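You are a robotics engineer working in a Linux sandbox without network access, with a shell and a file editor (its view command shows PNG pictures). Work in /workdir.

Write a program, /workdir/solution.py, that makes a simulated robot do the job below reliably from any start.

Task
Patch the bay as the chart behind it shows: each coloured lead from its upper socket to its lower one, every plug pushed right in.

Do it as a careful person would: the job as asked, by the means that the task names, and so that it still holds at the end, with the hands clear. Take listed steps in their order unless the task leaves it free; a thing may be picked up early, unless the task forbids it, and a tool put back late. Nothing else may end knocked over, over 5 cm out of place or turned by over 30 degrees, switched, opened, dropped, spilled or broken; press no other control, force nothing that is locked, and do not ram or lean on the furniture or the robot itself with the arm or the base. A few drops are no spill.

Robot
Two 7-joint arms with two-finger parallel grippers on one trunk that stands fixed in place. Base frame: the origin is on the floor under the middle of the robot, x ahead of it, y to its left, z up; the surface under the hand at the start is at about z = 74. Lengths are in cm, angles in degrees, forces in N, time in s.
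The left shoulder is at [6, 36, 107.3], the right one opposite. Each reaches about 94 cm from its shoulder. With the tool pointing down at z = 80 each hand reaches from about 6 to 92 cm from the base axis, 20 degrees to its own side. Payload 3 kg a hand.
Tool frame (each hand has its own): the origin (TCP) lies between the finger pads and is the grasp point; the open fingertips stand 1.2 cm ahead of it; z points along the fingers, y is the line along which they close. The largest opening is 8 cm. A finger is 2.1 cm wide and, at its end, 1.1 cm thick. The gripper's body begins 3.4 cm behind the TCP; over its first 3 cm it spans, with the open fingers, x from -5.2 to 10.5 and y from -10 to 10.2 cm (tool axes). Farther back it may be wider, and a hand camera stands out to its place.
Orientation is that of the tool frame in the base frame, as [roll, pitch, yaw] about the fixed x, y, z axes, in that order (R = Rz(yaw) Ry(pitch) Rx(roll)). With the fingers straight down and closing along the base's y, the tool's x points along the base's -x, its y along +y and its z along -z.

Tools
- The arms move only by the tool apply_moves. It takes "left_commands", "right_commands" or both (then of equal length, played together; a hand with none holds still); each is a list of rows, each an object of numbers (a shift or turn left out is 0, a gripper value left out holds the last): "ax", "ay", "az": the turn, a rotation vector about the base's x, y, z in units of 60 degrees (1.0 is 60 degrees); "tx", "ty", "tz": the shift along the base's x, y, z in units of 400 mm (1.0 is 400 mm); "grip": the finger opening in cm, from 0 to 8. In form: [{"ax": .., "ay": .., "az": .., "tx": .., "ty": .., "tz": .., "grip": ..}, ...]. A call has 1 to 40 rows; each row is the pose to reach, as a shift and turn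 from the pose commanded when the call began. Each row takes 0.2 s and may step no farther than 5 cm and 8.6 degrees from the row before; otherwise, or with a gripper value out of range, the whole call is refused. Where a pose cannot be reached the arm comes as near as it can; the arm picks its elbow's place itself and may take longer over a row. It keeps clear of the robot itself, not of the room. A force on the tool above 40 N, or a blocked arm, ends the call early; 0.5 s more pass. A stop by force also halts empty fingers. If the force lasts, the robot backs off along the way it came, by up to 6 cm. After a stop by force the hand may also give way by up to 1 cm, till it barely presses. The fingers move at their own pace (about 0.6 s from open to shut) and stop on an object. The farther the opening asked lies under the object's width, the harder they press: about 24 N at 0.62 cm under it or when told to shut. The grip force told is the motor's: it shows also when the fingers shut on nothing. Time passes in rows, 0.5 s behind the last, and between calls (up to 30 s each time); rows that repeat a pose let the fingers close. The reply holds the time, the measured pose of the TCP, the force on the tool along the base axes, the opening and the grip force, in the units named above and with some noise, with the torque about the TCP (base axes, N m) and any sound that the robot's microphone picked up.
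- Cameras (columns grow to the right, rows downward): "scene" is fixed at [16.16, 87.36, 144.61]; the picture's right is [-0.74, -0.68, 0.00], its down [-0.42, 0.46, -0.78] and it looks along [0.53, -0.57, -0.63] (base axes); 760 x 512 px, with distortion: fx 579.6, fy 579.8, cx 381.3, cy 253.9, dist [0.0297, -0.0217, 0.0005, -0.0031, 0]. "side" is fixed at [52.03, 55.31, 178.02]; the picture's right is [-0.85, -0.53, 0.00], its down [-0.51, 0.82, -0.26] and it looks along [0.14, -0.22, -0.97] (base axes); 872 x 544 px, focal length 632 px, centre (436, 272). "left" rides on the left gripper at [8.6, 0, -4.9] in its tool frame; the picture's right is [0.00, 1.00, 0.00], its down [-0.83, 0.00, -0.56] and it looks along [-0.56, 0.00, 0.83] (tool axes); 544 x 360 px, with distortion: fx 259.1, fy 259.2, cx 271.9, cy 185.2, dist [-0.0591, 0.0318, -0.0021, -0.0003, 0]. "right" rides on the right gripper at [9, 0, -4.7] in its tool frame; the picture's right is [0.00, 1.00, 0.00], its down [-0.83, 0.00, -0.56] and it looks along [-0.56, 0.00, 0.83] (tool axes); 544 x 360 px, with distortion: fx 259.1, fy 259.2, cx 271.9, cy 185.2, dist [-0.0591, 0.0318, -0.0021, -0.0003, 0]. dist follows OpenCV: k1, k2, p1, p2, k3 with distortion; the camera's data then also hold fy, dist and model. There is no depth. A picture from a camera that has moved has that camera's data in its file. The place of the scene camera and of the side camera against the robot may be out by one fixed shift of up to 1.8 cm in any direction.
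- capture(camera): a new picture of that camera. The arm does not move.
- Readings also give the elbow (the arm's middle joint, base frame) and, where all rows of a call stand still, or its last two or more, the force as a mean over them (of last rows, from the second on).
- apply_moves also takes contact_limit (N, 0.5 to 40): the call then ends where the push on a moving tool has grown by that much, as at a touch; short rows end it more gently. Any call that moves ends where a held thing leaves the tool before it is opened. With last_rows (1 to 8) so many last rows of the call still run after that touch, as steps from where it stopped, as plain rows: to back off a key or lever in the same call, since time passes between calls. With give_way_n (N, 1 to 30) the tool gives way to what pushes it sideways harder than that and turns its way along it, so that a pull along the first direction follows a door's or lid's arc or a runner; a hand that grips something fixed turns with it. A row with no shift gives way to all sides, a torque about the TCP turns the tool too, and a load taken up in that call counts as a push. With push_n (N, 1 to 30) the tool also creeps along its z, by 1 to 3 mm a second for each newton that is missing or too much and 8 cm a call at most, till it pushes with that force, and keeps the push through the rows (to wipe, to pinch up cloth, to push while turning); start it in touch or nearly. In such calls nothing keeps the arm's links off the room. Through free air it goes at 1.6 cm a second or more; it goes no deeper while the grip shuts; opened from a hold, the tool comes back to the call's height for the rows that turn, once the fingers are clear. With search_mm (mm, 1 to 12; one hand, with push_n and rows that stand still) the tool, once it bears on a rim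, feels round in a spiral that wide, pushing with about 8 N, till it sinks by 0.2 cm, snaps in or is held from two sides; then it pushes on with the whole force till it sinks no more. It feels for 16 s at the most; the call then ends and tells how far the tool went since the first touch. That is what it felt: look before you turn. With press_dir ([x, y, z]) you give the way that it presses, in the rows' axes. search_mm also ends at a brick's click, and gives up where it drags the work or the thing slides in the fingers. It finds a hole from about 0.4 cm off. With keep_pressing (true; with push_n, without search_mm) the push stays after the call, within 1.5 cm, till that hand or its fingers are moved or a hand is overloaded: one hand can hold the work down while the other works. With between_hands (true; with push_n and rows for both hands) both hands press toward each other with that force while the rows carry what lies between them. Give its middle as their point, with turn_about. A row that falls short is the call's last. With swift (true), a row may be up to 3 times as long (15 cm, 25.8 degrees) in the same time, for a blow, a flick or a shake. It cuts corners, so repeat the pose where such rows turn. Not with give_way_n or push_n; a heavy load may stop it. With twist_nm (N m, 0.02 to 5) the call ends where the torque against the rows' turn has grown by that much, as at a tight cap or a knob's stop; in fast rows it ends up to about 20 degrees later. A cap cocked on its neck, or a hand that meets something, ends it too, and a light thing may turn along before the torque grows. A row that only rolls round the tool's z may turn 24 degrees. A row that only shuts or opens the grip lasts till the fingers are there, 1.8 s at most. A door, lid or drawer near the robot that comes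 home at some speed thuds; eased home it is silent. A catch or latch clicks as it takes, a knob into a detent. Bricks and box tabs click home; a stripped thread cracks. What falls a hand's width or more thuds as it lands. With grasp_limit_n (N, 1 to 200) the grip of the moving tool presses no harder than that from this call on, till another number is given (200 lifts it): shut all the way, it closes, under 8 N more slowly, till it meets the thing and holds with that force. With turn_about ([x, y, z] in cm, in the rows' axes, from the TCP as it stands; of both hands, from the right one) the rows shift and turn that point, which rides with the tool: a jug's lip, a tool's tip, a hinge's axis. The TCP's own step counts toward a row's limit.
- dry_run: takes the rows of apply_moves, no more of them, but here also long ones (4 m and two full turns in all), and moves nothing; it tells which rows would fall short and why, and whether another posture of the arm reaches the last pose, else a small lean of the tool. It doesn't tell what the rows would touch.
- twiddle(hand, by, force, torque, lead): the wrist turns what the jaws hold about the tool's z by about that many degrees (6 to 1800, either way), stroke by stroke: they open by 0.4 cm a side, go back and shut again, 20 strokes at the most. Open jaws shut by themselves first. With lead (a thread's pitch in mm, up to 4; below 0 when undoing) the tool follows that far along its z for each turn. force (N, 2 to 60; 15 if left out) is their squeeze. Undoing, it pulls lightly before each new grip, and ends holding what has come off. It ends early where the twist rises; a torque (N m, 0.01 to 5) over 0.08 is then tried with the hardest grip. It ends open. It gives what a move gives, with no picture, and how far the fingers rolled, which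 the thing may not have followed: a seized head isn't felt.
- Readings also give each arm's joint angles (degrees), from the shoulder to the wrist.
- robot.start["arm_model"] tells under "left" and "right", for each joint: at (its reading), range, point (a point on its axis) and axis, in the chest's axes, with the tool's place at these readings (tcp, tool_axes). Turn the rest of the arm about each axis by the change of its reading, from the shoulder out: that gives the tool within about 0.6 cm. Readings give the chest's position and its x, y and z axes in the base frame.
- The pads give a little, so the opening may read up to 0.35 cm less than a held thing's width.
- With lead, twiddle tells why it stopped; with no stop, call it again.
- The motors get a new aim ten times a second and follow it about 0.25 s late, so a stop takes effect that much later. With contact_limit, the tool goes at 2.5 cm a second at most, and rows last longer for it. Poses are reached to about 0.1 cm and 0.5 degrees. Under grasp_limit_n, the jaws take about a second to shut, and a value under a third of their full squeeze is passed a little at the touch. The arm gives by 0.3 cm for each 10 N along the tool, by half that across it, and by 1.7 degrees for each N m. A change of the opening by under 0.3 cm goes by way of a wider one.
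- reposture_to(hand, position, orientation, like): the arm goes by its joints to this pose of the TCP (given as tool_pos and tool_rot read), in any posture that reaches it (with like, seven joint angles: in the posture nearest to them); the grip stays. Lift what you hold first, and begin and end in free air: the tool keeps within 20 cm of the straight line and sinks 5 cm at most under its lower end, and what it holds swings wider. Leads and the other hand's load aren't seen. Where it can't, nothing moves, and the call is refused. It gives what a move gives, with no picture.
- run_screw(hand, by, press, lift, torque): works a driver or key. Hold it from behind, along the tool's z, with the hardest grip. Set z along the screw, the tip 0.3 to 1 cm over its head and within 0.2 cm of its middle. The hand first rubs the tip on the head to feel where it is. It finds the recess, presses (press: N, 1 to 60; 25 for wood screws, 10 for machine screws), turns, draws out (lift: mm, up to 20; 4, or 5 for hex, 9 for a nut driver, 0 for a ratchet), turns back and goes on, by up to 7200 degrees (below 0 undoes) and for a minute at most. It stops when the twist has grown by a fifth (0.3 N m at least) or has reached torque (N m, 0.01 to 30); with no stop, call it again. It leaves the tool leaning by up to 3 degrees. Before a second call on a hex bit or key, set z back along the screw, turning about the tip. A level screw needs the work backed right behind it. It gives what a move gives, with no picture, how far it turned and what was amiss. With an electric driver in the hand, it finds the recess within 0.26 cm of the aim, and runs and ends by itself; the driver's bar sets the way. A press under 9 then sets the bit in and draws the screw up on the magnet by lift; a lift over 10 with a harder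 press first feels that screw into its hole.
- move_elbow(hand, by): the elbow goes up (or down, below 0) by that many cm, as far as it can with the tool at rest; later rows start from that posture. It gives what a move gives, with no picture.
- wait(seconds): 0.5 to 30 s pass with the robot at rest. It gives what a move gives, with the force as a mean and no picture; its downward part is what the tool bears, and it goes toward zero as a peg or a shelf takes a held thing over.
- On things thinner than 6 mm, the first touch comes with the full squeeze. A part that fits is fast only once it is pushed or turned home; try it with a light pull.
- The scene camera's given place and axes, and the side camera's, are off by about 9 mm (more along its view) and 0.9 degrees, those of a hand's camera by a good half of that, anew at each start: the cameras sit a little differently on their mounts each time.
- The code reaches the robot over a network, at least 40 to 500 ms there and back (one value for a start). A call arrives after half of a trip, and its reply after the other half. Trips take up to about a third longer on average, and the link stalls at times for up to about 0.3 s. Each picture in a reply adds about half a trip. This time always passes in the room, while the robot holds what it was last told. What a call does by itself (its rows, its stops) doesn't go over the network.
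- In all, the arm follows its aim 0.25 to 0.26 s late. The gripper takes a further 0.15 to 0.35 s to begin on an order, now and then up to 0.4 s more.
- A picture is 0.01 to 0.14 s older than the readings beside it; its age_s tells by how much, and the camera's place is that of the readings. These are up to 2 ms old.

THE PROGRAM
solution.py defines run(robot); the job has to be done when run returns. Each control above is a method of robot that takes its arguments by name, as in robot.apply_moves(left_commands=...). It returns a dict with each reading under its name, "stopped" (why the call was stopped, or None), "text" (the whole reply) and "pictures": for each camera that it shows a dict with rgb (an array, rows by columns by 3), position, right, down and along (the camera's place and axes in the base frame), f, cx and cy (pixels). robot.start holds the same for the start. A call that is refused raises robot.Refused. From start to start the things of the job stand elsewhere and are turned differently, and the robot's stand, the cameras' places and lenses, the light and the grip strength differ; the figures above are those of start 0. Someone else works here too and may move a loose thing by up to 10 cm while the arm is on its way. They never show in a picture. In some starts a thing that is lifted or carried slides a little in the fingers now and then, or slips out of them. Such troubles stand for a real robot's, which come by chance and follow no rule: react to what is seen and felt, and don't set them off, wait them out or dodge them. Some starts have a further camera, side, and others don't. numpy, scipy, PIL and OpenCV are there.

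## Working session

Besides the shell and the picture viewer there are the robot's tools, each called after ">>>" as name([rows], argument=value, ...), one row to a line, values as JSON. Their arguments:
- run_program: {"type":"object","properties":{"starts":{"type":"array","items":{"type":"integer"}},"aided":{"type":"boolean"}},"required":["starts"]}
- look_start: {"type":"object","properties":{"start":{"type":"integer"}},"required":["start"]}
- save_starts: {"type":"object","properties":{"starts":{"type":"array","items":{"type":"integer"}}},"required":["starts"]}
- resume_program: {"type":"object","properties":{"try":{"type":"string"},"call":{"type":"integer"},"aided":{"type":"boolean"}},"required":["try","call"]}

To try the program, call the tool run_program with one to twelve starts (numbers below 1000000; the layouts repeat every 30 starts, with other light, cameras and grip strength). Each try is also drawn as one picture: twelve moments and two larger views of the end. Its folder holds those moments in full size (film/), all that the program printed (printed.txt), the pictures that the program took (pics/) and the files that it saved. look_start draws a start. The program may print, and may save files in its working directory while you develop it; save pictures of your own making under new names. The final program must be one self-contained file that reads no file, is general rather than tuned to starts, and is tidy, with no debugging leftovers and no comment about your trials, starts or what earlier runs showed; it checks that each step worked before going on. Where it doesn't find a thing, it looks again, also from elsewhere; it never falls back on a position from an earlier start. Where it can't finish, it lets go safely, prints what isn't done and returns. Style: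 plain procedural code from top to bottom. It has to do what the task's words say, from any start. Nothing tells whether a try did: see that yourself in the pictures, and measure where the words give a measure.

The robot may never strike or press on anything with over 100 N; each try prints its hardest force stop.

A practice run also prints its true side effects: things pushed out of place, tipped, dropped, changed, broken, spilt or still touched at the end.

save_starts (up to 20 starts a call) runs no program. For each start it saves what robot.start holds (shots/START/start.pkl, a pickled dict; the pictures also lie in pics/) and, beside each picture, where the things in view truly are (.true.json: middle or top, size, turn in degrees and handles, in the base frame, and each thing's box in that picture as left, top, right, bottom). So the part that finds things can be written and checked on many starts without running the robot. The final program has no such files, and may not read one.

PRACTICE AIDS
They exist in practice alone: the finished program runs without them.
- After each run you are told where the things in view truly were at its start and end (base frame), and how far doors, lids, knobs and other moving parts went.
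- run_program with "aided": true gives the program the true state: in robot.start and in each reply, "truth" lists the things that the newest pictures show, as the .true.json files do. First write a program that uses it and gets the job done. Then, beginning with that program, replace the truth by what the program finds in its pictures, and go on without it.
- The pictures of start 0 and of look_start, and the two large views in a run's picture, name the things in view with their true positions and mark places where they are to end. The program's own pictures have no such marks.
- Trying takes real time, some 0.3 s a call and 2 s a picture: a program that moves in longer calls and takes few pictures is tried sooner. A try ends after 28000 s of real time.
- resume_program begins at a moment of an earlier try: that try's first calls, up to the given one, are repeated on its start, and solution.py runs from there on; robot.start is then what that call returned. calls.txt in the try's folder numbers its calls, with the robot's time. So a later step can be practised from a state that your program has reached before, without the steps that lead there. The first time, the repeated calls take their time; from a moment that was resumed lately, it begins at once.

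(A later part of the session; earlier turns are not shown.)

View /workdir/tmp/v.png

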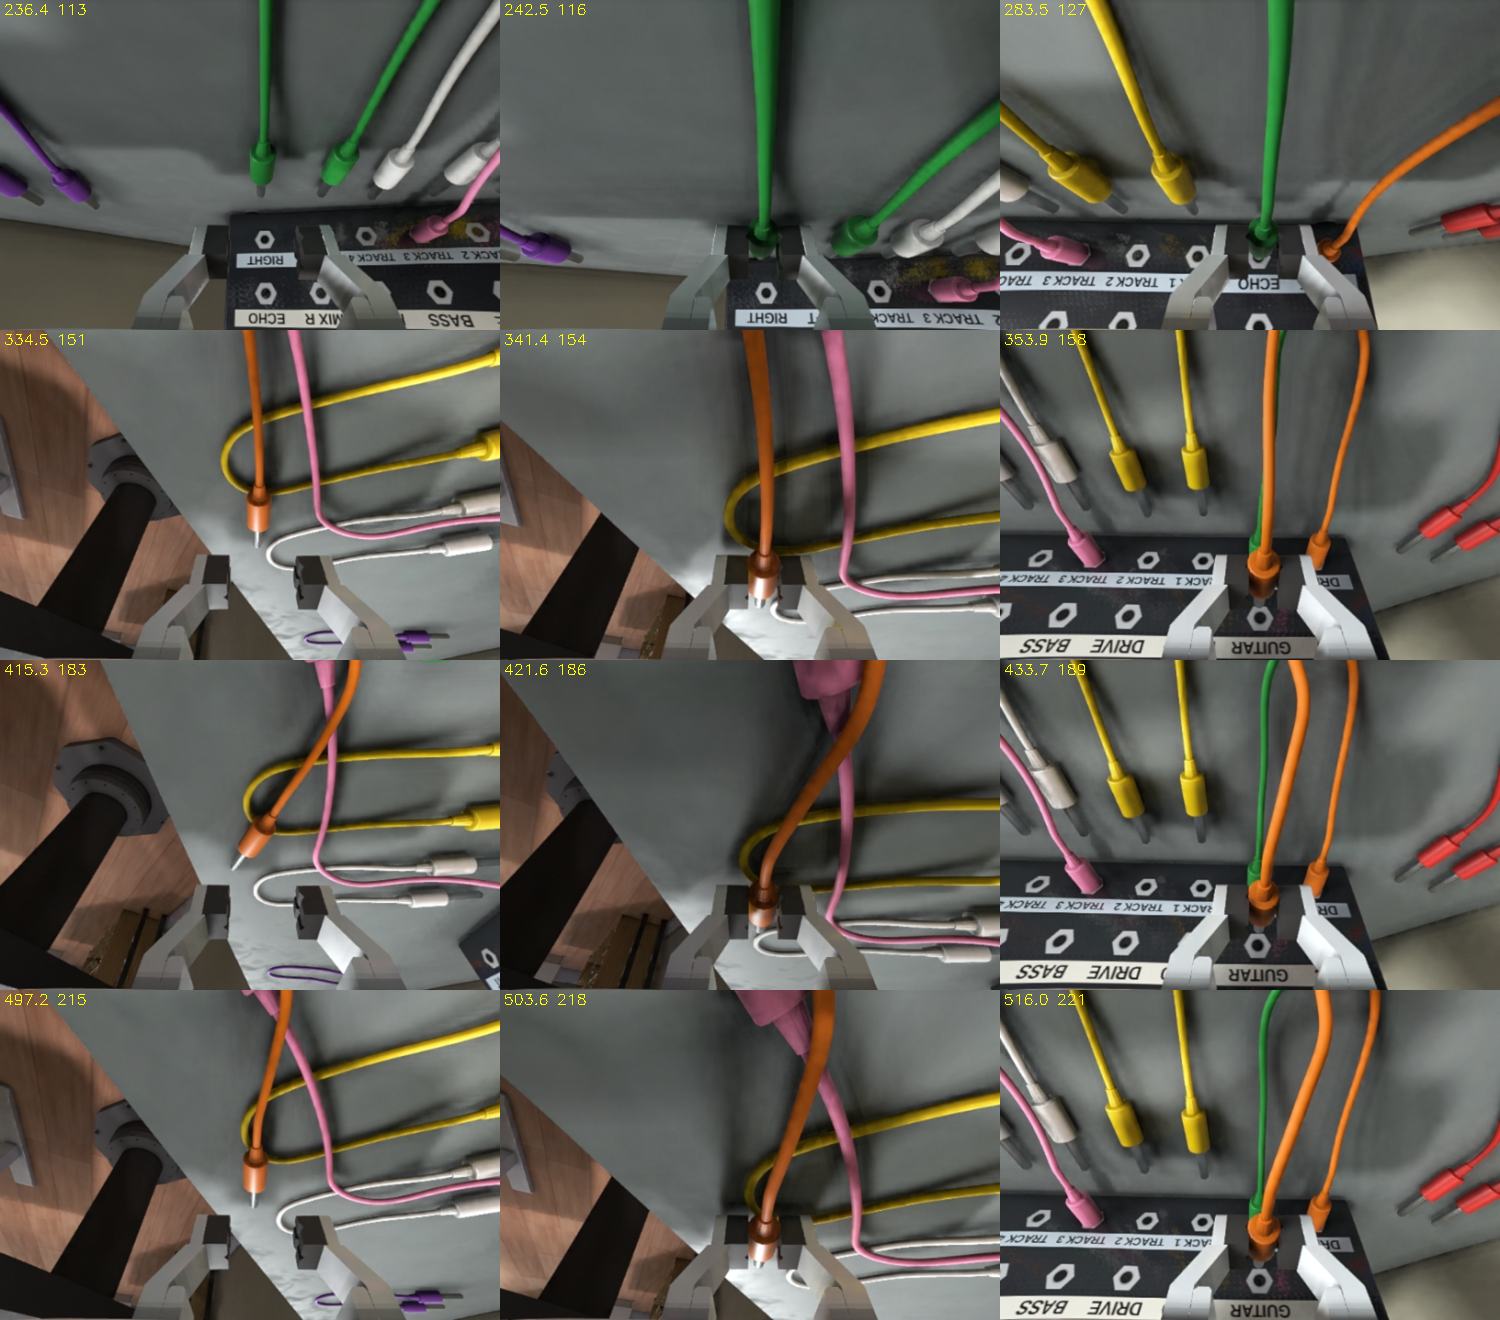

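```bash
cd /workdir; wc tmp/src.py; sed -n 1,420p tmp/src.py
```

```text
 1043  6735 51448 tmp/src.py
"""Patch the bay as its chart shows, with the left hand and its camera.

Lengths are in cm and angles in degrees. Once the bay is found, places are given in its frame:
the origin is on the table under the middle of its face, x points into it, y left and z up.
A hand pose is (x, y, z, yaw, tilt); with a positive tilt the fingers lean forward.
A plug pose is (x, y, z, yaw, pitch), taken at the middle of the barrel.
"""
import functools
import itertools
import pickle, sys  #DBG
from types import SimpleNamespace

import cv2
import numpy as np
from scipy import ndimage
from scipy.optimize import least_squares, linear_sum_assignment
from scipy.sparse.csgraph import connected_components, dijkstra
from scipy.spatial.distance import cdist
from scipy.spatial.transform import Rotation

# The bay: sockets 0 to 7 are the lower row from left to right, 8 to 15 the upper row.
COLUMNS, SPACING, BAY_HALF_WIDTH, BAY_HEIGHT = 8, 4.2, 17.8, 10
SOCKETS = np.array([(0, (3.5 - column) * SPACING, z) for z in (2.8, 7.0) for column in range(COLUMNS)])

# A plug: the pin, the barrel that is held, and the thinner relief where the cable leaves.
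PIN, BARREL, RELIEF, RADIUS = 3.0, 2.6, 1.0, 0.7
TIP = BARREL / 2 + PIN
LEAD = 32.5  # from the middle of one barrel to that of the other

# The hand: its camera in the tool frame, and the TCP's x where the fingertips have a plug home.
CAMERA = np.array([8.6, 0, -4.9])
PUSH_TILT, HOME = 27, -4.02

# Camera places and tilts that cover the table, and the grid on which it is mapped.
STATIONS = [((-25, 28, 32), -6), ((-20, 14, 32), -14), ((-25, 0, 32), -6), ((-20, -14, 32), -14),
            ((-25, -28, 32), -6)]
CELL, MAP_CORNER, MAP_SHAPE = 0.25, np.array([-50, -70]), (300, 560)

UP = np.array([0, 0, 1.0])
rng = np.random.default_rng(0)
np.set_printoptions(precision=2, suppress=True, linewidth=200)  #DBG
def LOG(*a):  #DBG
    with open('log.txt', 'a') as f: print(*a, file=f)  #DBG
def SAVE(job, name):  #DBG
    pickle.dump({k: v for k, v in vars(job).items() if k not in ('robot', 'reply', 'views', 'maps')}, open(name + '.pkl', 'wb'))  #DBG


# ---------------------------------------------------------------- geometry

def wrap(angle):
    return (angle + 180) % 360 - 180


def direction(yaw, pitch=0):
    yaw, pitch = np.broadcast_arrays(np.radians(yaw), np.radians(pitch))
    return np.stack([np.cos(yaw) * np.cos(pitch), np.sin(yaw) * np.cos(pitch), np.sin(pitch)], -1)


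def about_z(yaw):
    return Rotation.from_euler('z', yaw, degrees=True)


def turn_of(pose):
    return Rotation.from_euler('ZY', [pose[3], 180 - pose[4]], degrees=True)


def hand_pose(position, yaw, tilt):
    """A hand pose with its yaw put into the range that the wrist can turn through."""
    return np.r_[position, wrap(yaw + 35) - 35, tilt]


def shifted(pose, shift):
    return pose + np.r_[shift, 0, 0]


def disc(diameter):
    size = int(diameter) | 1
    return cv2.getStructuringElement(cv2.MORPH_ELLIPSE, (size, size))


# ---------------------------------------------------------------- moving

def take_reading(job, reply):
    to_bay = about_z(-job.bay[3])
    job.reply = reply
    job.turn = to_bay * Rotation.from_euler('xyz', reply['left_tool_rot'], degrees=True)
    yaw, _, pitch = job.turn.as_euler('ZXY', degrees=True)
    position = to_bay.apply(reply['left_tool_pos'] - job.bay[:3])
    job.pose = np.r_[position, job.pose[3] + wrap(yaw - job.pose[3]), wrap(180 - pitch)]


def row(job, shift=(0, 0, 0), turn=(0, 0, 0), **grip):
    shift, turn = about_z(job.bay[3]).apply(np.array([shift, turn], float))
    return dict(zip(('tx', 'ty', 'tz', 'ax', 'ay', 'az'), np.r_[shift / 40, turn / 60].tolist()), **grip)


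def play(job, rows, **options):
    take_reading(job, job.robot.apply_moves(left_commands=rows, **options))
    r = job.reply; LOG(' ', r['clock'], sys._getframe(1).f_code.co_name, sys._getframe(2).f_code.co_name, job.pose, r['left_wrist_force'], r['left_opening'], r['left_grip_force'], options or '', r['stopped'] or '', r.get('heard', ''))  #DBG
    return not job.reply['stopped']


def move(job, *poses, step=3.5, grip=None, **options):
    """Move in straight lines through the poses; true if the last one was reached."""
    path, last = [], job.pose
    for pose in poses:
        count = max(np.linalg.norm(pose[:3] - last[:3]) / step, np.linalg.norm(pose[3:] - last[3:]) / 7)
        path += list(np.linspace(last, pose, int(count) + 2)[1:])
        last = pose
    fingers = {} if grip is None else {'grip': grip}
    for first in range(0, len(path), 24):
        part = path[first:first + 24]
        rows = [row(job, pose[:3] - job.pose[:3], (turn_of(pose) * job.turn.inv()).as_rotvec(degrees=True), **fingers)
                for pose in part]
        if not play(job, rows, **options):
            return False
        if np.linalg.norm(job.pose[:3] - part[-1][:3]) > 0.8 or np.linalg.norm(job.pose[3:] - part[-1][3:]) > 1.5:
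            LOG('  short of', part[-1])  #DBG
            return False
    return True


def feel(job, *poses, limit=6, step=0.4):
    """Move slowly, and stop at a touch."""
    return move(job, *poses, step=step, contact_limit=limit)


def carry(job, *poses):
    """Move with a lead in the hand, and stop if it catches: a hard pull would shift the bay."""
    return feel(job, *poses, limit=5, step=1.5)


def set_grip(job, opening):
    play(job, [row(job, grip=opening)])
    return job.reply['left_opening']


def withdraw(job):
    """Take the empty hand straight up out of the leads, and then back from the bay."""
    low = job.pose
    if low[2] < 20:
        high = np.r_[min(low[0], -9), np.clip(low[1], -30, 30), 22, low[3:]]
        move(job, np.r_[low[:2], max(low[2], 12), low[3:]], high, step=2.5)


# ---------------------------------------------------------------- pictures

def capture(job):
    return job.robot.capture(camera='left')['pictures']['left']


def look(job, eye, yaw, tilt):
    pose = hand_pose(eye, yaw, tilt)
    pose = shifted(pose, -turn_of(pose).apply(CAMERA))
    move(job, pose, pose, grip=8)
    return capture(job)


def placed(view, bay, mount):
    """The view in the bay's frame, corrected for how the camera sits on its mount."""
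    axes = np.column_stack([view['right'], view['down'], view['along']])
    to_bay = about_z(-bay[3]).as_matrix()
    right, down, along = (to_bay @ axes @ Rotation.from_rotvec(mount[3:], degrees=True).as_matrix()).T
    position = to_bay @ (view['position'] + axes @ mount[:3] - bay[:3])
    return dict(view, position=position, right=right, down=down, along=along)


def project(view, points):
    offset = points - view['position']
    depth = np.maximum(offset @ view['along'], 1e-3)
    x, y = offset @ view['right'] / depth, offset @ view['down'] / depth
    k1, k2, p1, p2, k3 = view['dist']
    r = np.minimum(x * x + y * y, 2.5)
    gain = 1 + r * (k1 + r * (k2 + r * k3))
    return np.stack([view['cx'] + view['f'] * (x * gain + 2 * p1 * x * y + p2 * (r + 2 * x * x)),
                     view['cy'] + view['fy'] * (y * gain + p1 * (r + 2 * y * y) + 2 * p2 * x * y)], -1)


def rays(view, pixels):
    lens = np.array([[view['f'], 0, view['cx']], [0, view['fy'], view['cy']], [0, 0, 1.0]])
    flat = cv2.undistortPoints(np.array(pixels, float)[:, None], lens, np.array(view['dist'], float))[:, 0]
    return flat[:, :1] * view['right'] + flat[:, 1:] * view['down'] + view['along']


def in_sight(view, pixels, margin=3):
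    """Which pixels lie in the picture and are not hidden by the open fingers."""
    height, width = view['rgb'].shape[:2]
    u, v = pixels[..., 0], pixels[..., 1]
    fingers = (v > view['cy'] + 0.27 * view['f'] - margin) & (abs(u - view['cx']) > 0.3 * view['f'] - margin)
    return (u > margin) & (u < width - margin) & (v > margin) & (v < height - margin) & ~fingers


def sample(image, pixels):
    return cv2.remap(image, pixels.astype(np.float32), None, cv2.INTER_LINEAR)


def match(image, template):
    """The correlation with the template about each pixel; the grain keeps blank areas near zero."""
    grainy = (image + rng.normal(size=image.shape)).astype(np.float32)
    return np.pad(cv2.matchTemplate(grainy, template.astype(np.float32), cv2.TM_CCOEFF_NORMED), len(template) // 2)


def peaks(image, size, least):
    return np.nonzero((image == ndimage.maximum_filter(image, size)) & (image > least))


# ---------------------------------------------------------------- the bay, the chart and the room

def nut_map(view, half_width, low, high, cell, scales=(1,)):
    """Flatten the view on the plane of the bay's face; tell how much each place looks like a socket."""
    y, z = np.meshgrid(np.arange(-half_width, half_width, cell), np.arange(low, high, cell))
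    places = np.stack([0 * y, y, z], -1)
    flat = sample(view['rgb'].min(2).astype(np.float32), project(view, places))
    scores = []
    for scale in scales:
        half = int(1.15 * scale / cell)
        u, v = abs(np.mgrid[-half:half + 1, -half:half + 1]) * cell / scale
        inside = np.minimum(0.76 - np.maximum(u, u / 2 + 0.866 * v), np.hypot(u, v) - 0.38)
        scores.append(match(flat, np.clip(0.5 + inside / 0.2, 0, 1)))
    return np.max(scores, 0), places


def rough_bay(picture):
    """The bay's place and yaw from one picture, by laying its pattern over what looks like sockets."""
    guess = np.r_[picture['position'] + (28, 0, -26), 0]
    view = placed(picture, guess, np.zeros(6))
    scores, places = nut_map(view, 35, -8, 18, 0.1, (0.75, 0.87, 1, 1.15, 1.33))
    nuts = places[peaks(scores, 11, 0.55)]
    marks = np.ones(view['rgb'].shape[:2], np.uint8)
    for pixel in project(view, nuts).round().astype(int).tolist():
        cv2.circle(marks, pixel, 0, 0)
    closeness = np.exp(-(cv2.distanceTransform(marks, cv2.DIST_L2, 3) / 3) ** 2)
    most, bay = 10, None
    for nut, yaw in itertools.product(nuts, range(-30, 31, 2)):
        pattern = about_z(yaw).apply(SOCKETS)
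        origins = view['position'] + np.arange(0.7, 1.4, 0.01)[:, None] * (nut - view['position']) - pattern[11]
        hits = sample(closeness, project(view, origins[:, None] + pattern)).sum(1)
        if hits.max() > most:
            most, bay = hits.max(), guess + np.r_[origins[hits.argmax()], yaw]
    return bay


def open_sockets(view, reach):
    """The pixel of each empty socket that shows within reach of where it is expected."""
    cell, found = 0.05, {}
    scores, places = nut_map(view, BAY_HALF_WIDTH + 2, -1, 11, cell)
    for socket, place in enumerate(SOCKETS):
        near = np.where(np.linalg.norm(places - place, axis=-1) < reach, scores, -1)
        i, j = np.unravel_index(near.argmax(), near.shape)
        if scores[i, j] > 0.75 and scores[i, j] == scores[i - 1:i + 2, j - 1:j + 2].max():
            fine = [(a - c) / (a - 2 * b + c) / 2 for a, b, c in (scores[i, j - 1:j + 2], scores[i - 1:i + 2, j])]
            found[socket] = project(view, places[i, j] + cell * np.r_[0, fine])
    return found


def calibrate(job, pictures):
    """Fit the bay's place and the camera's mount to the sockets seen; true if they agree."""
    def errors(x, sightings):
        misses = [project(placed(picture, x[:4], x[4:]), SOCKETS[list(seen)]) - list(seen.values())
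                  for picture, seen in zip(pictures, sightings) if seen]
        return np.concatenate([miss.ravel() / 0.2 for miss in misses] + [x[4:] / 0.5])

    x = np.r_[job.bay, job.mount]
    for reach in (1.9, 1.9, 0.6):
        sightings = [open_sockets(placed(picture, x[:4], x[4:]), reach) for picture in pictures]
        fit = least_squares(errors, x, loss='soft_l1', args=(sightings,))
        x = fit.x
    LOG('cal', x, [len(s) for s in sightings], np.median(abs(fit.fun)))  #DBG
    if sum(len(seen) >= 8 for seen in sightings) < 4 or np.median(abs(fit.fun)) > 2:
        return False
    job.bay, job.mount = x[:4], x[4:]
    take_reading(job, job.reply)
    return True


def find_bay(job):
    for aside, height in ((0, 100), (-12, 104), (12, 104), (0, 96)):
        job.bay = np.zeros(4)
        take_reading(job, job.reply)
        pictures = [look(job, job.shoulder + (48, aside, 0) + height * UP, 0, 15)]
        bay = rough_bay(pictures[0])
        if bay is None:
            continue
        job.bay = bay
        take_reading(job, job.reply)
        for eye, yaw, tilt in (((-20, 0, 14), 0, 32), ((-17, 14, 18), -38, 10), ((-17, -14, 18), 38, 10),
                               ((-15, 0, 22), 0, -10)):
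            pictures.append(look(job, eye, yaw, tilt))
        if calibrate(job, pictures):
            return True
    return False


def chart_in(view):
    """For each upper column of the chart its lower column and its colour, or None."""
    bright = cv2.GaussianBlur(view['rgb'].max(2).astype(np.float32), (0, 0), 0.8)
    scores = []
    for radius in (4.5, 5.5, 7, 8.5, 10):
        half = int(1.5 * radius)
        scores.append(match(bright, np.clip(radius + 0.5 - np.hypot(*np.mgrid[-half:half + 1, -half:half + 1]), 0, 1)))
    scores = np.max(scores, 0)
    i, j = peaks(scores, 9, 0.7)
    if len(i) < 2 * COLUMNS:
        return None
    sight = rays(view, np.c_[j, i])
    dots = sight[:, 1:] / sight[:, :1]
    colours = cv2.blur(view['rgb'].astype(np.float32), (5, 5))[i, j]
    rows = []
    for left, right in itertools.permutations(dots, 2):
        width, rise = left - right
        if width > max(0.2, 3 * abs(rise)):
            off = cdist(np.linspace(left, right, COLUMNS), dots)
            if off.min(1).max() < 0.04 * width:
                rows.append(off.argmin(1))
    rows.sort(key=lambda dot: -scores[i[dot], j[dot]].sum())
    for pair in itertools.combinations(rows, 2):
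        lower, upper = sorted(pair, key=lambda dot: dots[dot, 1].mean())
        unlike = cdist(np.log(colours[upper] + 20), np.log(colours[lower] + 20))
        columns = linear_sum_assignment(unlike)[1]
        if not set(lower) & set(upper) and (unlike.argmin(1) == columns).all() and unlike.min(1).max() < 0.6:
            return columns, (colours[upper] + colours[lower[columns]]) / 2
    return None


def read_chart(job):
    """Lead n is the one for upper column n; job.lower holds its lower socket."""
    for eye, tilt in (((-17, 0, 23), 48), ((-21, 0, 27), 42), ((-14, 3, 22), 52), ((-19, -5, 25), 46)):
        chart = chart_in(placed(look(job, eye, 0, tilt), job.bay, job.mount))
        if chart:
            job.lower, colours = chart[0].tolist(), chart[1]
            palest = colours[np.argmin(colours.max(1) / colours.min(1))]
            if palest.max() < 1.3 * palest.min():
                colours = colours / palest * palest.mean()
            job.palette = cv2.cvtColor(colours[None], cv2.COLOR_RGB2HSV)[0]
            return True
    return False


def bay_top(view, margin, cell, yaw):
    """The lettering along the front of the bay's top, as seen from above in axes turned by yaw."""
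    x, y = np.mgrid[-2 - margin:3 + margin:cell, -10.5 - margin:10.5 + margin:cell]
    places = np.dstack([x, y, 0 * x + BAY_HEIGHT]) @ about_z(yaw).as_matrix().T
    return sample(view['rgb'].min(2).astype(np.float32), project(view, places))


def follow_bay(job, picture):
    """The bay stands loose on the table; find how far it has slid since it was first looked over."""
    job.first_view = job.first_view or placed(picture, job.bay, job.mount)
    bay = job.bay
    for margin, cell, turn in ((10.5, 0.15, 1.5), (0.6, 0.04, 0.15)):
        view, template = placed(picture, bay, job.mount), bay_top(job.first_view, 0, cell, 0)
        yaws = turn * np.arange(-8, 9)
        scores = np.array([cv2.matchTemplate(bay_top(view, margin, cell, yaw), template, cv2.TM_CCOEFF_NORMED)
                           for yaw in yaws])
        k, i, j = np.unravel_index(scores.argmax(), scores.shape)
        bay = bay + np.r_[about_z(bay[3] + yaws[k]).apply([i * cell - margin, j * cell - margin, 0]), yaws[k]]
    slid = np.linalg.norm((bay - job.bay) * (1, 1, 1, np.radians(BAY_HALF_WIDTH)))
    LOG('   bay', bay - job.bay, round(float(scores.max()), 2))  #DBG
    if scores.max() > 0.7 and slid > 0.13:
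        job.bay = bay
        take_reading(job, job.reply)


def beside_bay(points):
    return np.maximum(-points[..., 0], abs(points[..., 1]) - BAY_HALF_WIDTH)


def map_places():
    cells = np.stack(np.indices(MAP_SHAPE), -1)
    return np.dstack([MAP_CORNER + CELL * cells, np.zeros(MAP_SHAPE)])


def map_room(job):
    """Find the table by its tint. All that stands behind its front edge is to be kept clear of."""
    places = map_places()
    x, y = places[..., 0], places[..., 1]
    lit = np.zeros(places.shape, np.float32)
    for view in job.views:
        pixels = project(view, places)
        colour = sample(cv2.medianBlur(view['rgb'], 21), pixels) * in_sight(view, pixels)[..., None]
        lit = np.where(colour.sum(2, keepdims=True) > lit.sum(2, keepdims=True), colour, lit)
    tint = np.log(lit + 5) - np.log(lit + 5).mean(2, keepdims=True)
    apron = (x > -20) & (x < 0) & (abs(y) < BAY_HALF_WIDTH + 3)
    alike = (np.linalg.norm(tint - np.median(tint[apron], 0), axis=2) < 0.06) & lit.any(2)
    parts = ndimage.label(cv2.morphologyEx((alike | apron).astype(np.uint8), cv2.MORPH_OPEN, disc(2 / CELL)))[0]
    table = (parts == np.median(parts[apron])).astype(np.uint8)
    table = ndimage.binary_fill_holes(cv2.morphologyEx(table, cv2.MORPH_CLOSE, disc(7 / CELL)))
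    job.front = np.percentile(x[table], 1)
    walls = ~table & (x > job.front + 4) & ((beside_bay(places) > 3) | (x > 9))
    job.table, job.mapped_from = table, job.bay
    job.blocked = cv2.dilate(walls.astype(np.uint8), disc(4 / CELL)).astype(bool)


def to_map(job, points):
    """The points in the frame that the bay had when the room was mapped."""
    in_room = points @ about_z(-job.bay[3]).as_matrix() + job.bay[:3]
    return (in_room - job.mapped_from[:3]) @ about_z(job.mapped_from[3]).as_matrix()


def on_map(job, grid, points):
    cells = ((to_map(job, points)[..., :2] - MAP_CORNER) / CELL).round().astype(int)
    cells = np.clip(cells, 0, np.array(MAP_SHAPE) - 1)
    return grid[cells[..., 0], cells[..., 1]]


def front_edge(job, y):
    return job.front - to_map(job, np.array([0, y, 0]))[0]


# ---------------------------------------------------------------- the leads

def hue_and_saturation(rgb):
    """The colours with the local tint of the light taken out; overexposed pixels keep their own hue."""
    smooth = cv2.GaussianBlur(rgb.astype(np.float32), (0, 0), 0.7)
    log = np.log(smooth + 6)
    tint = log - log.mean(2, keepdims=True)
    grey = np.exp(-((tint - np.median(tint, (0, 1))) ** 2).sum(2) / 0.03) + 1e-6
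    local = cv2.GaussianBlur(tint * grey[..., None], (0, 0), 10) / cv2.GaussianBlur(grey, (0, 0), 10)[..., None]
    balanced = np.exp(log - np.clip(local, -0.25, 0.25)).astype(np.float32)
    hue, saturation, _ = cv2.split(cv2.cvtColor(balanced, cv2.COLOR_RGB2HSV))
```

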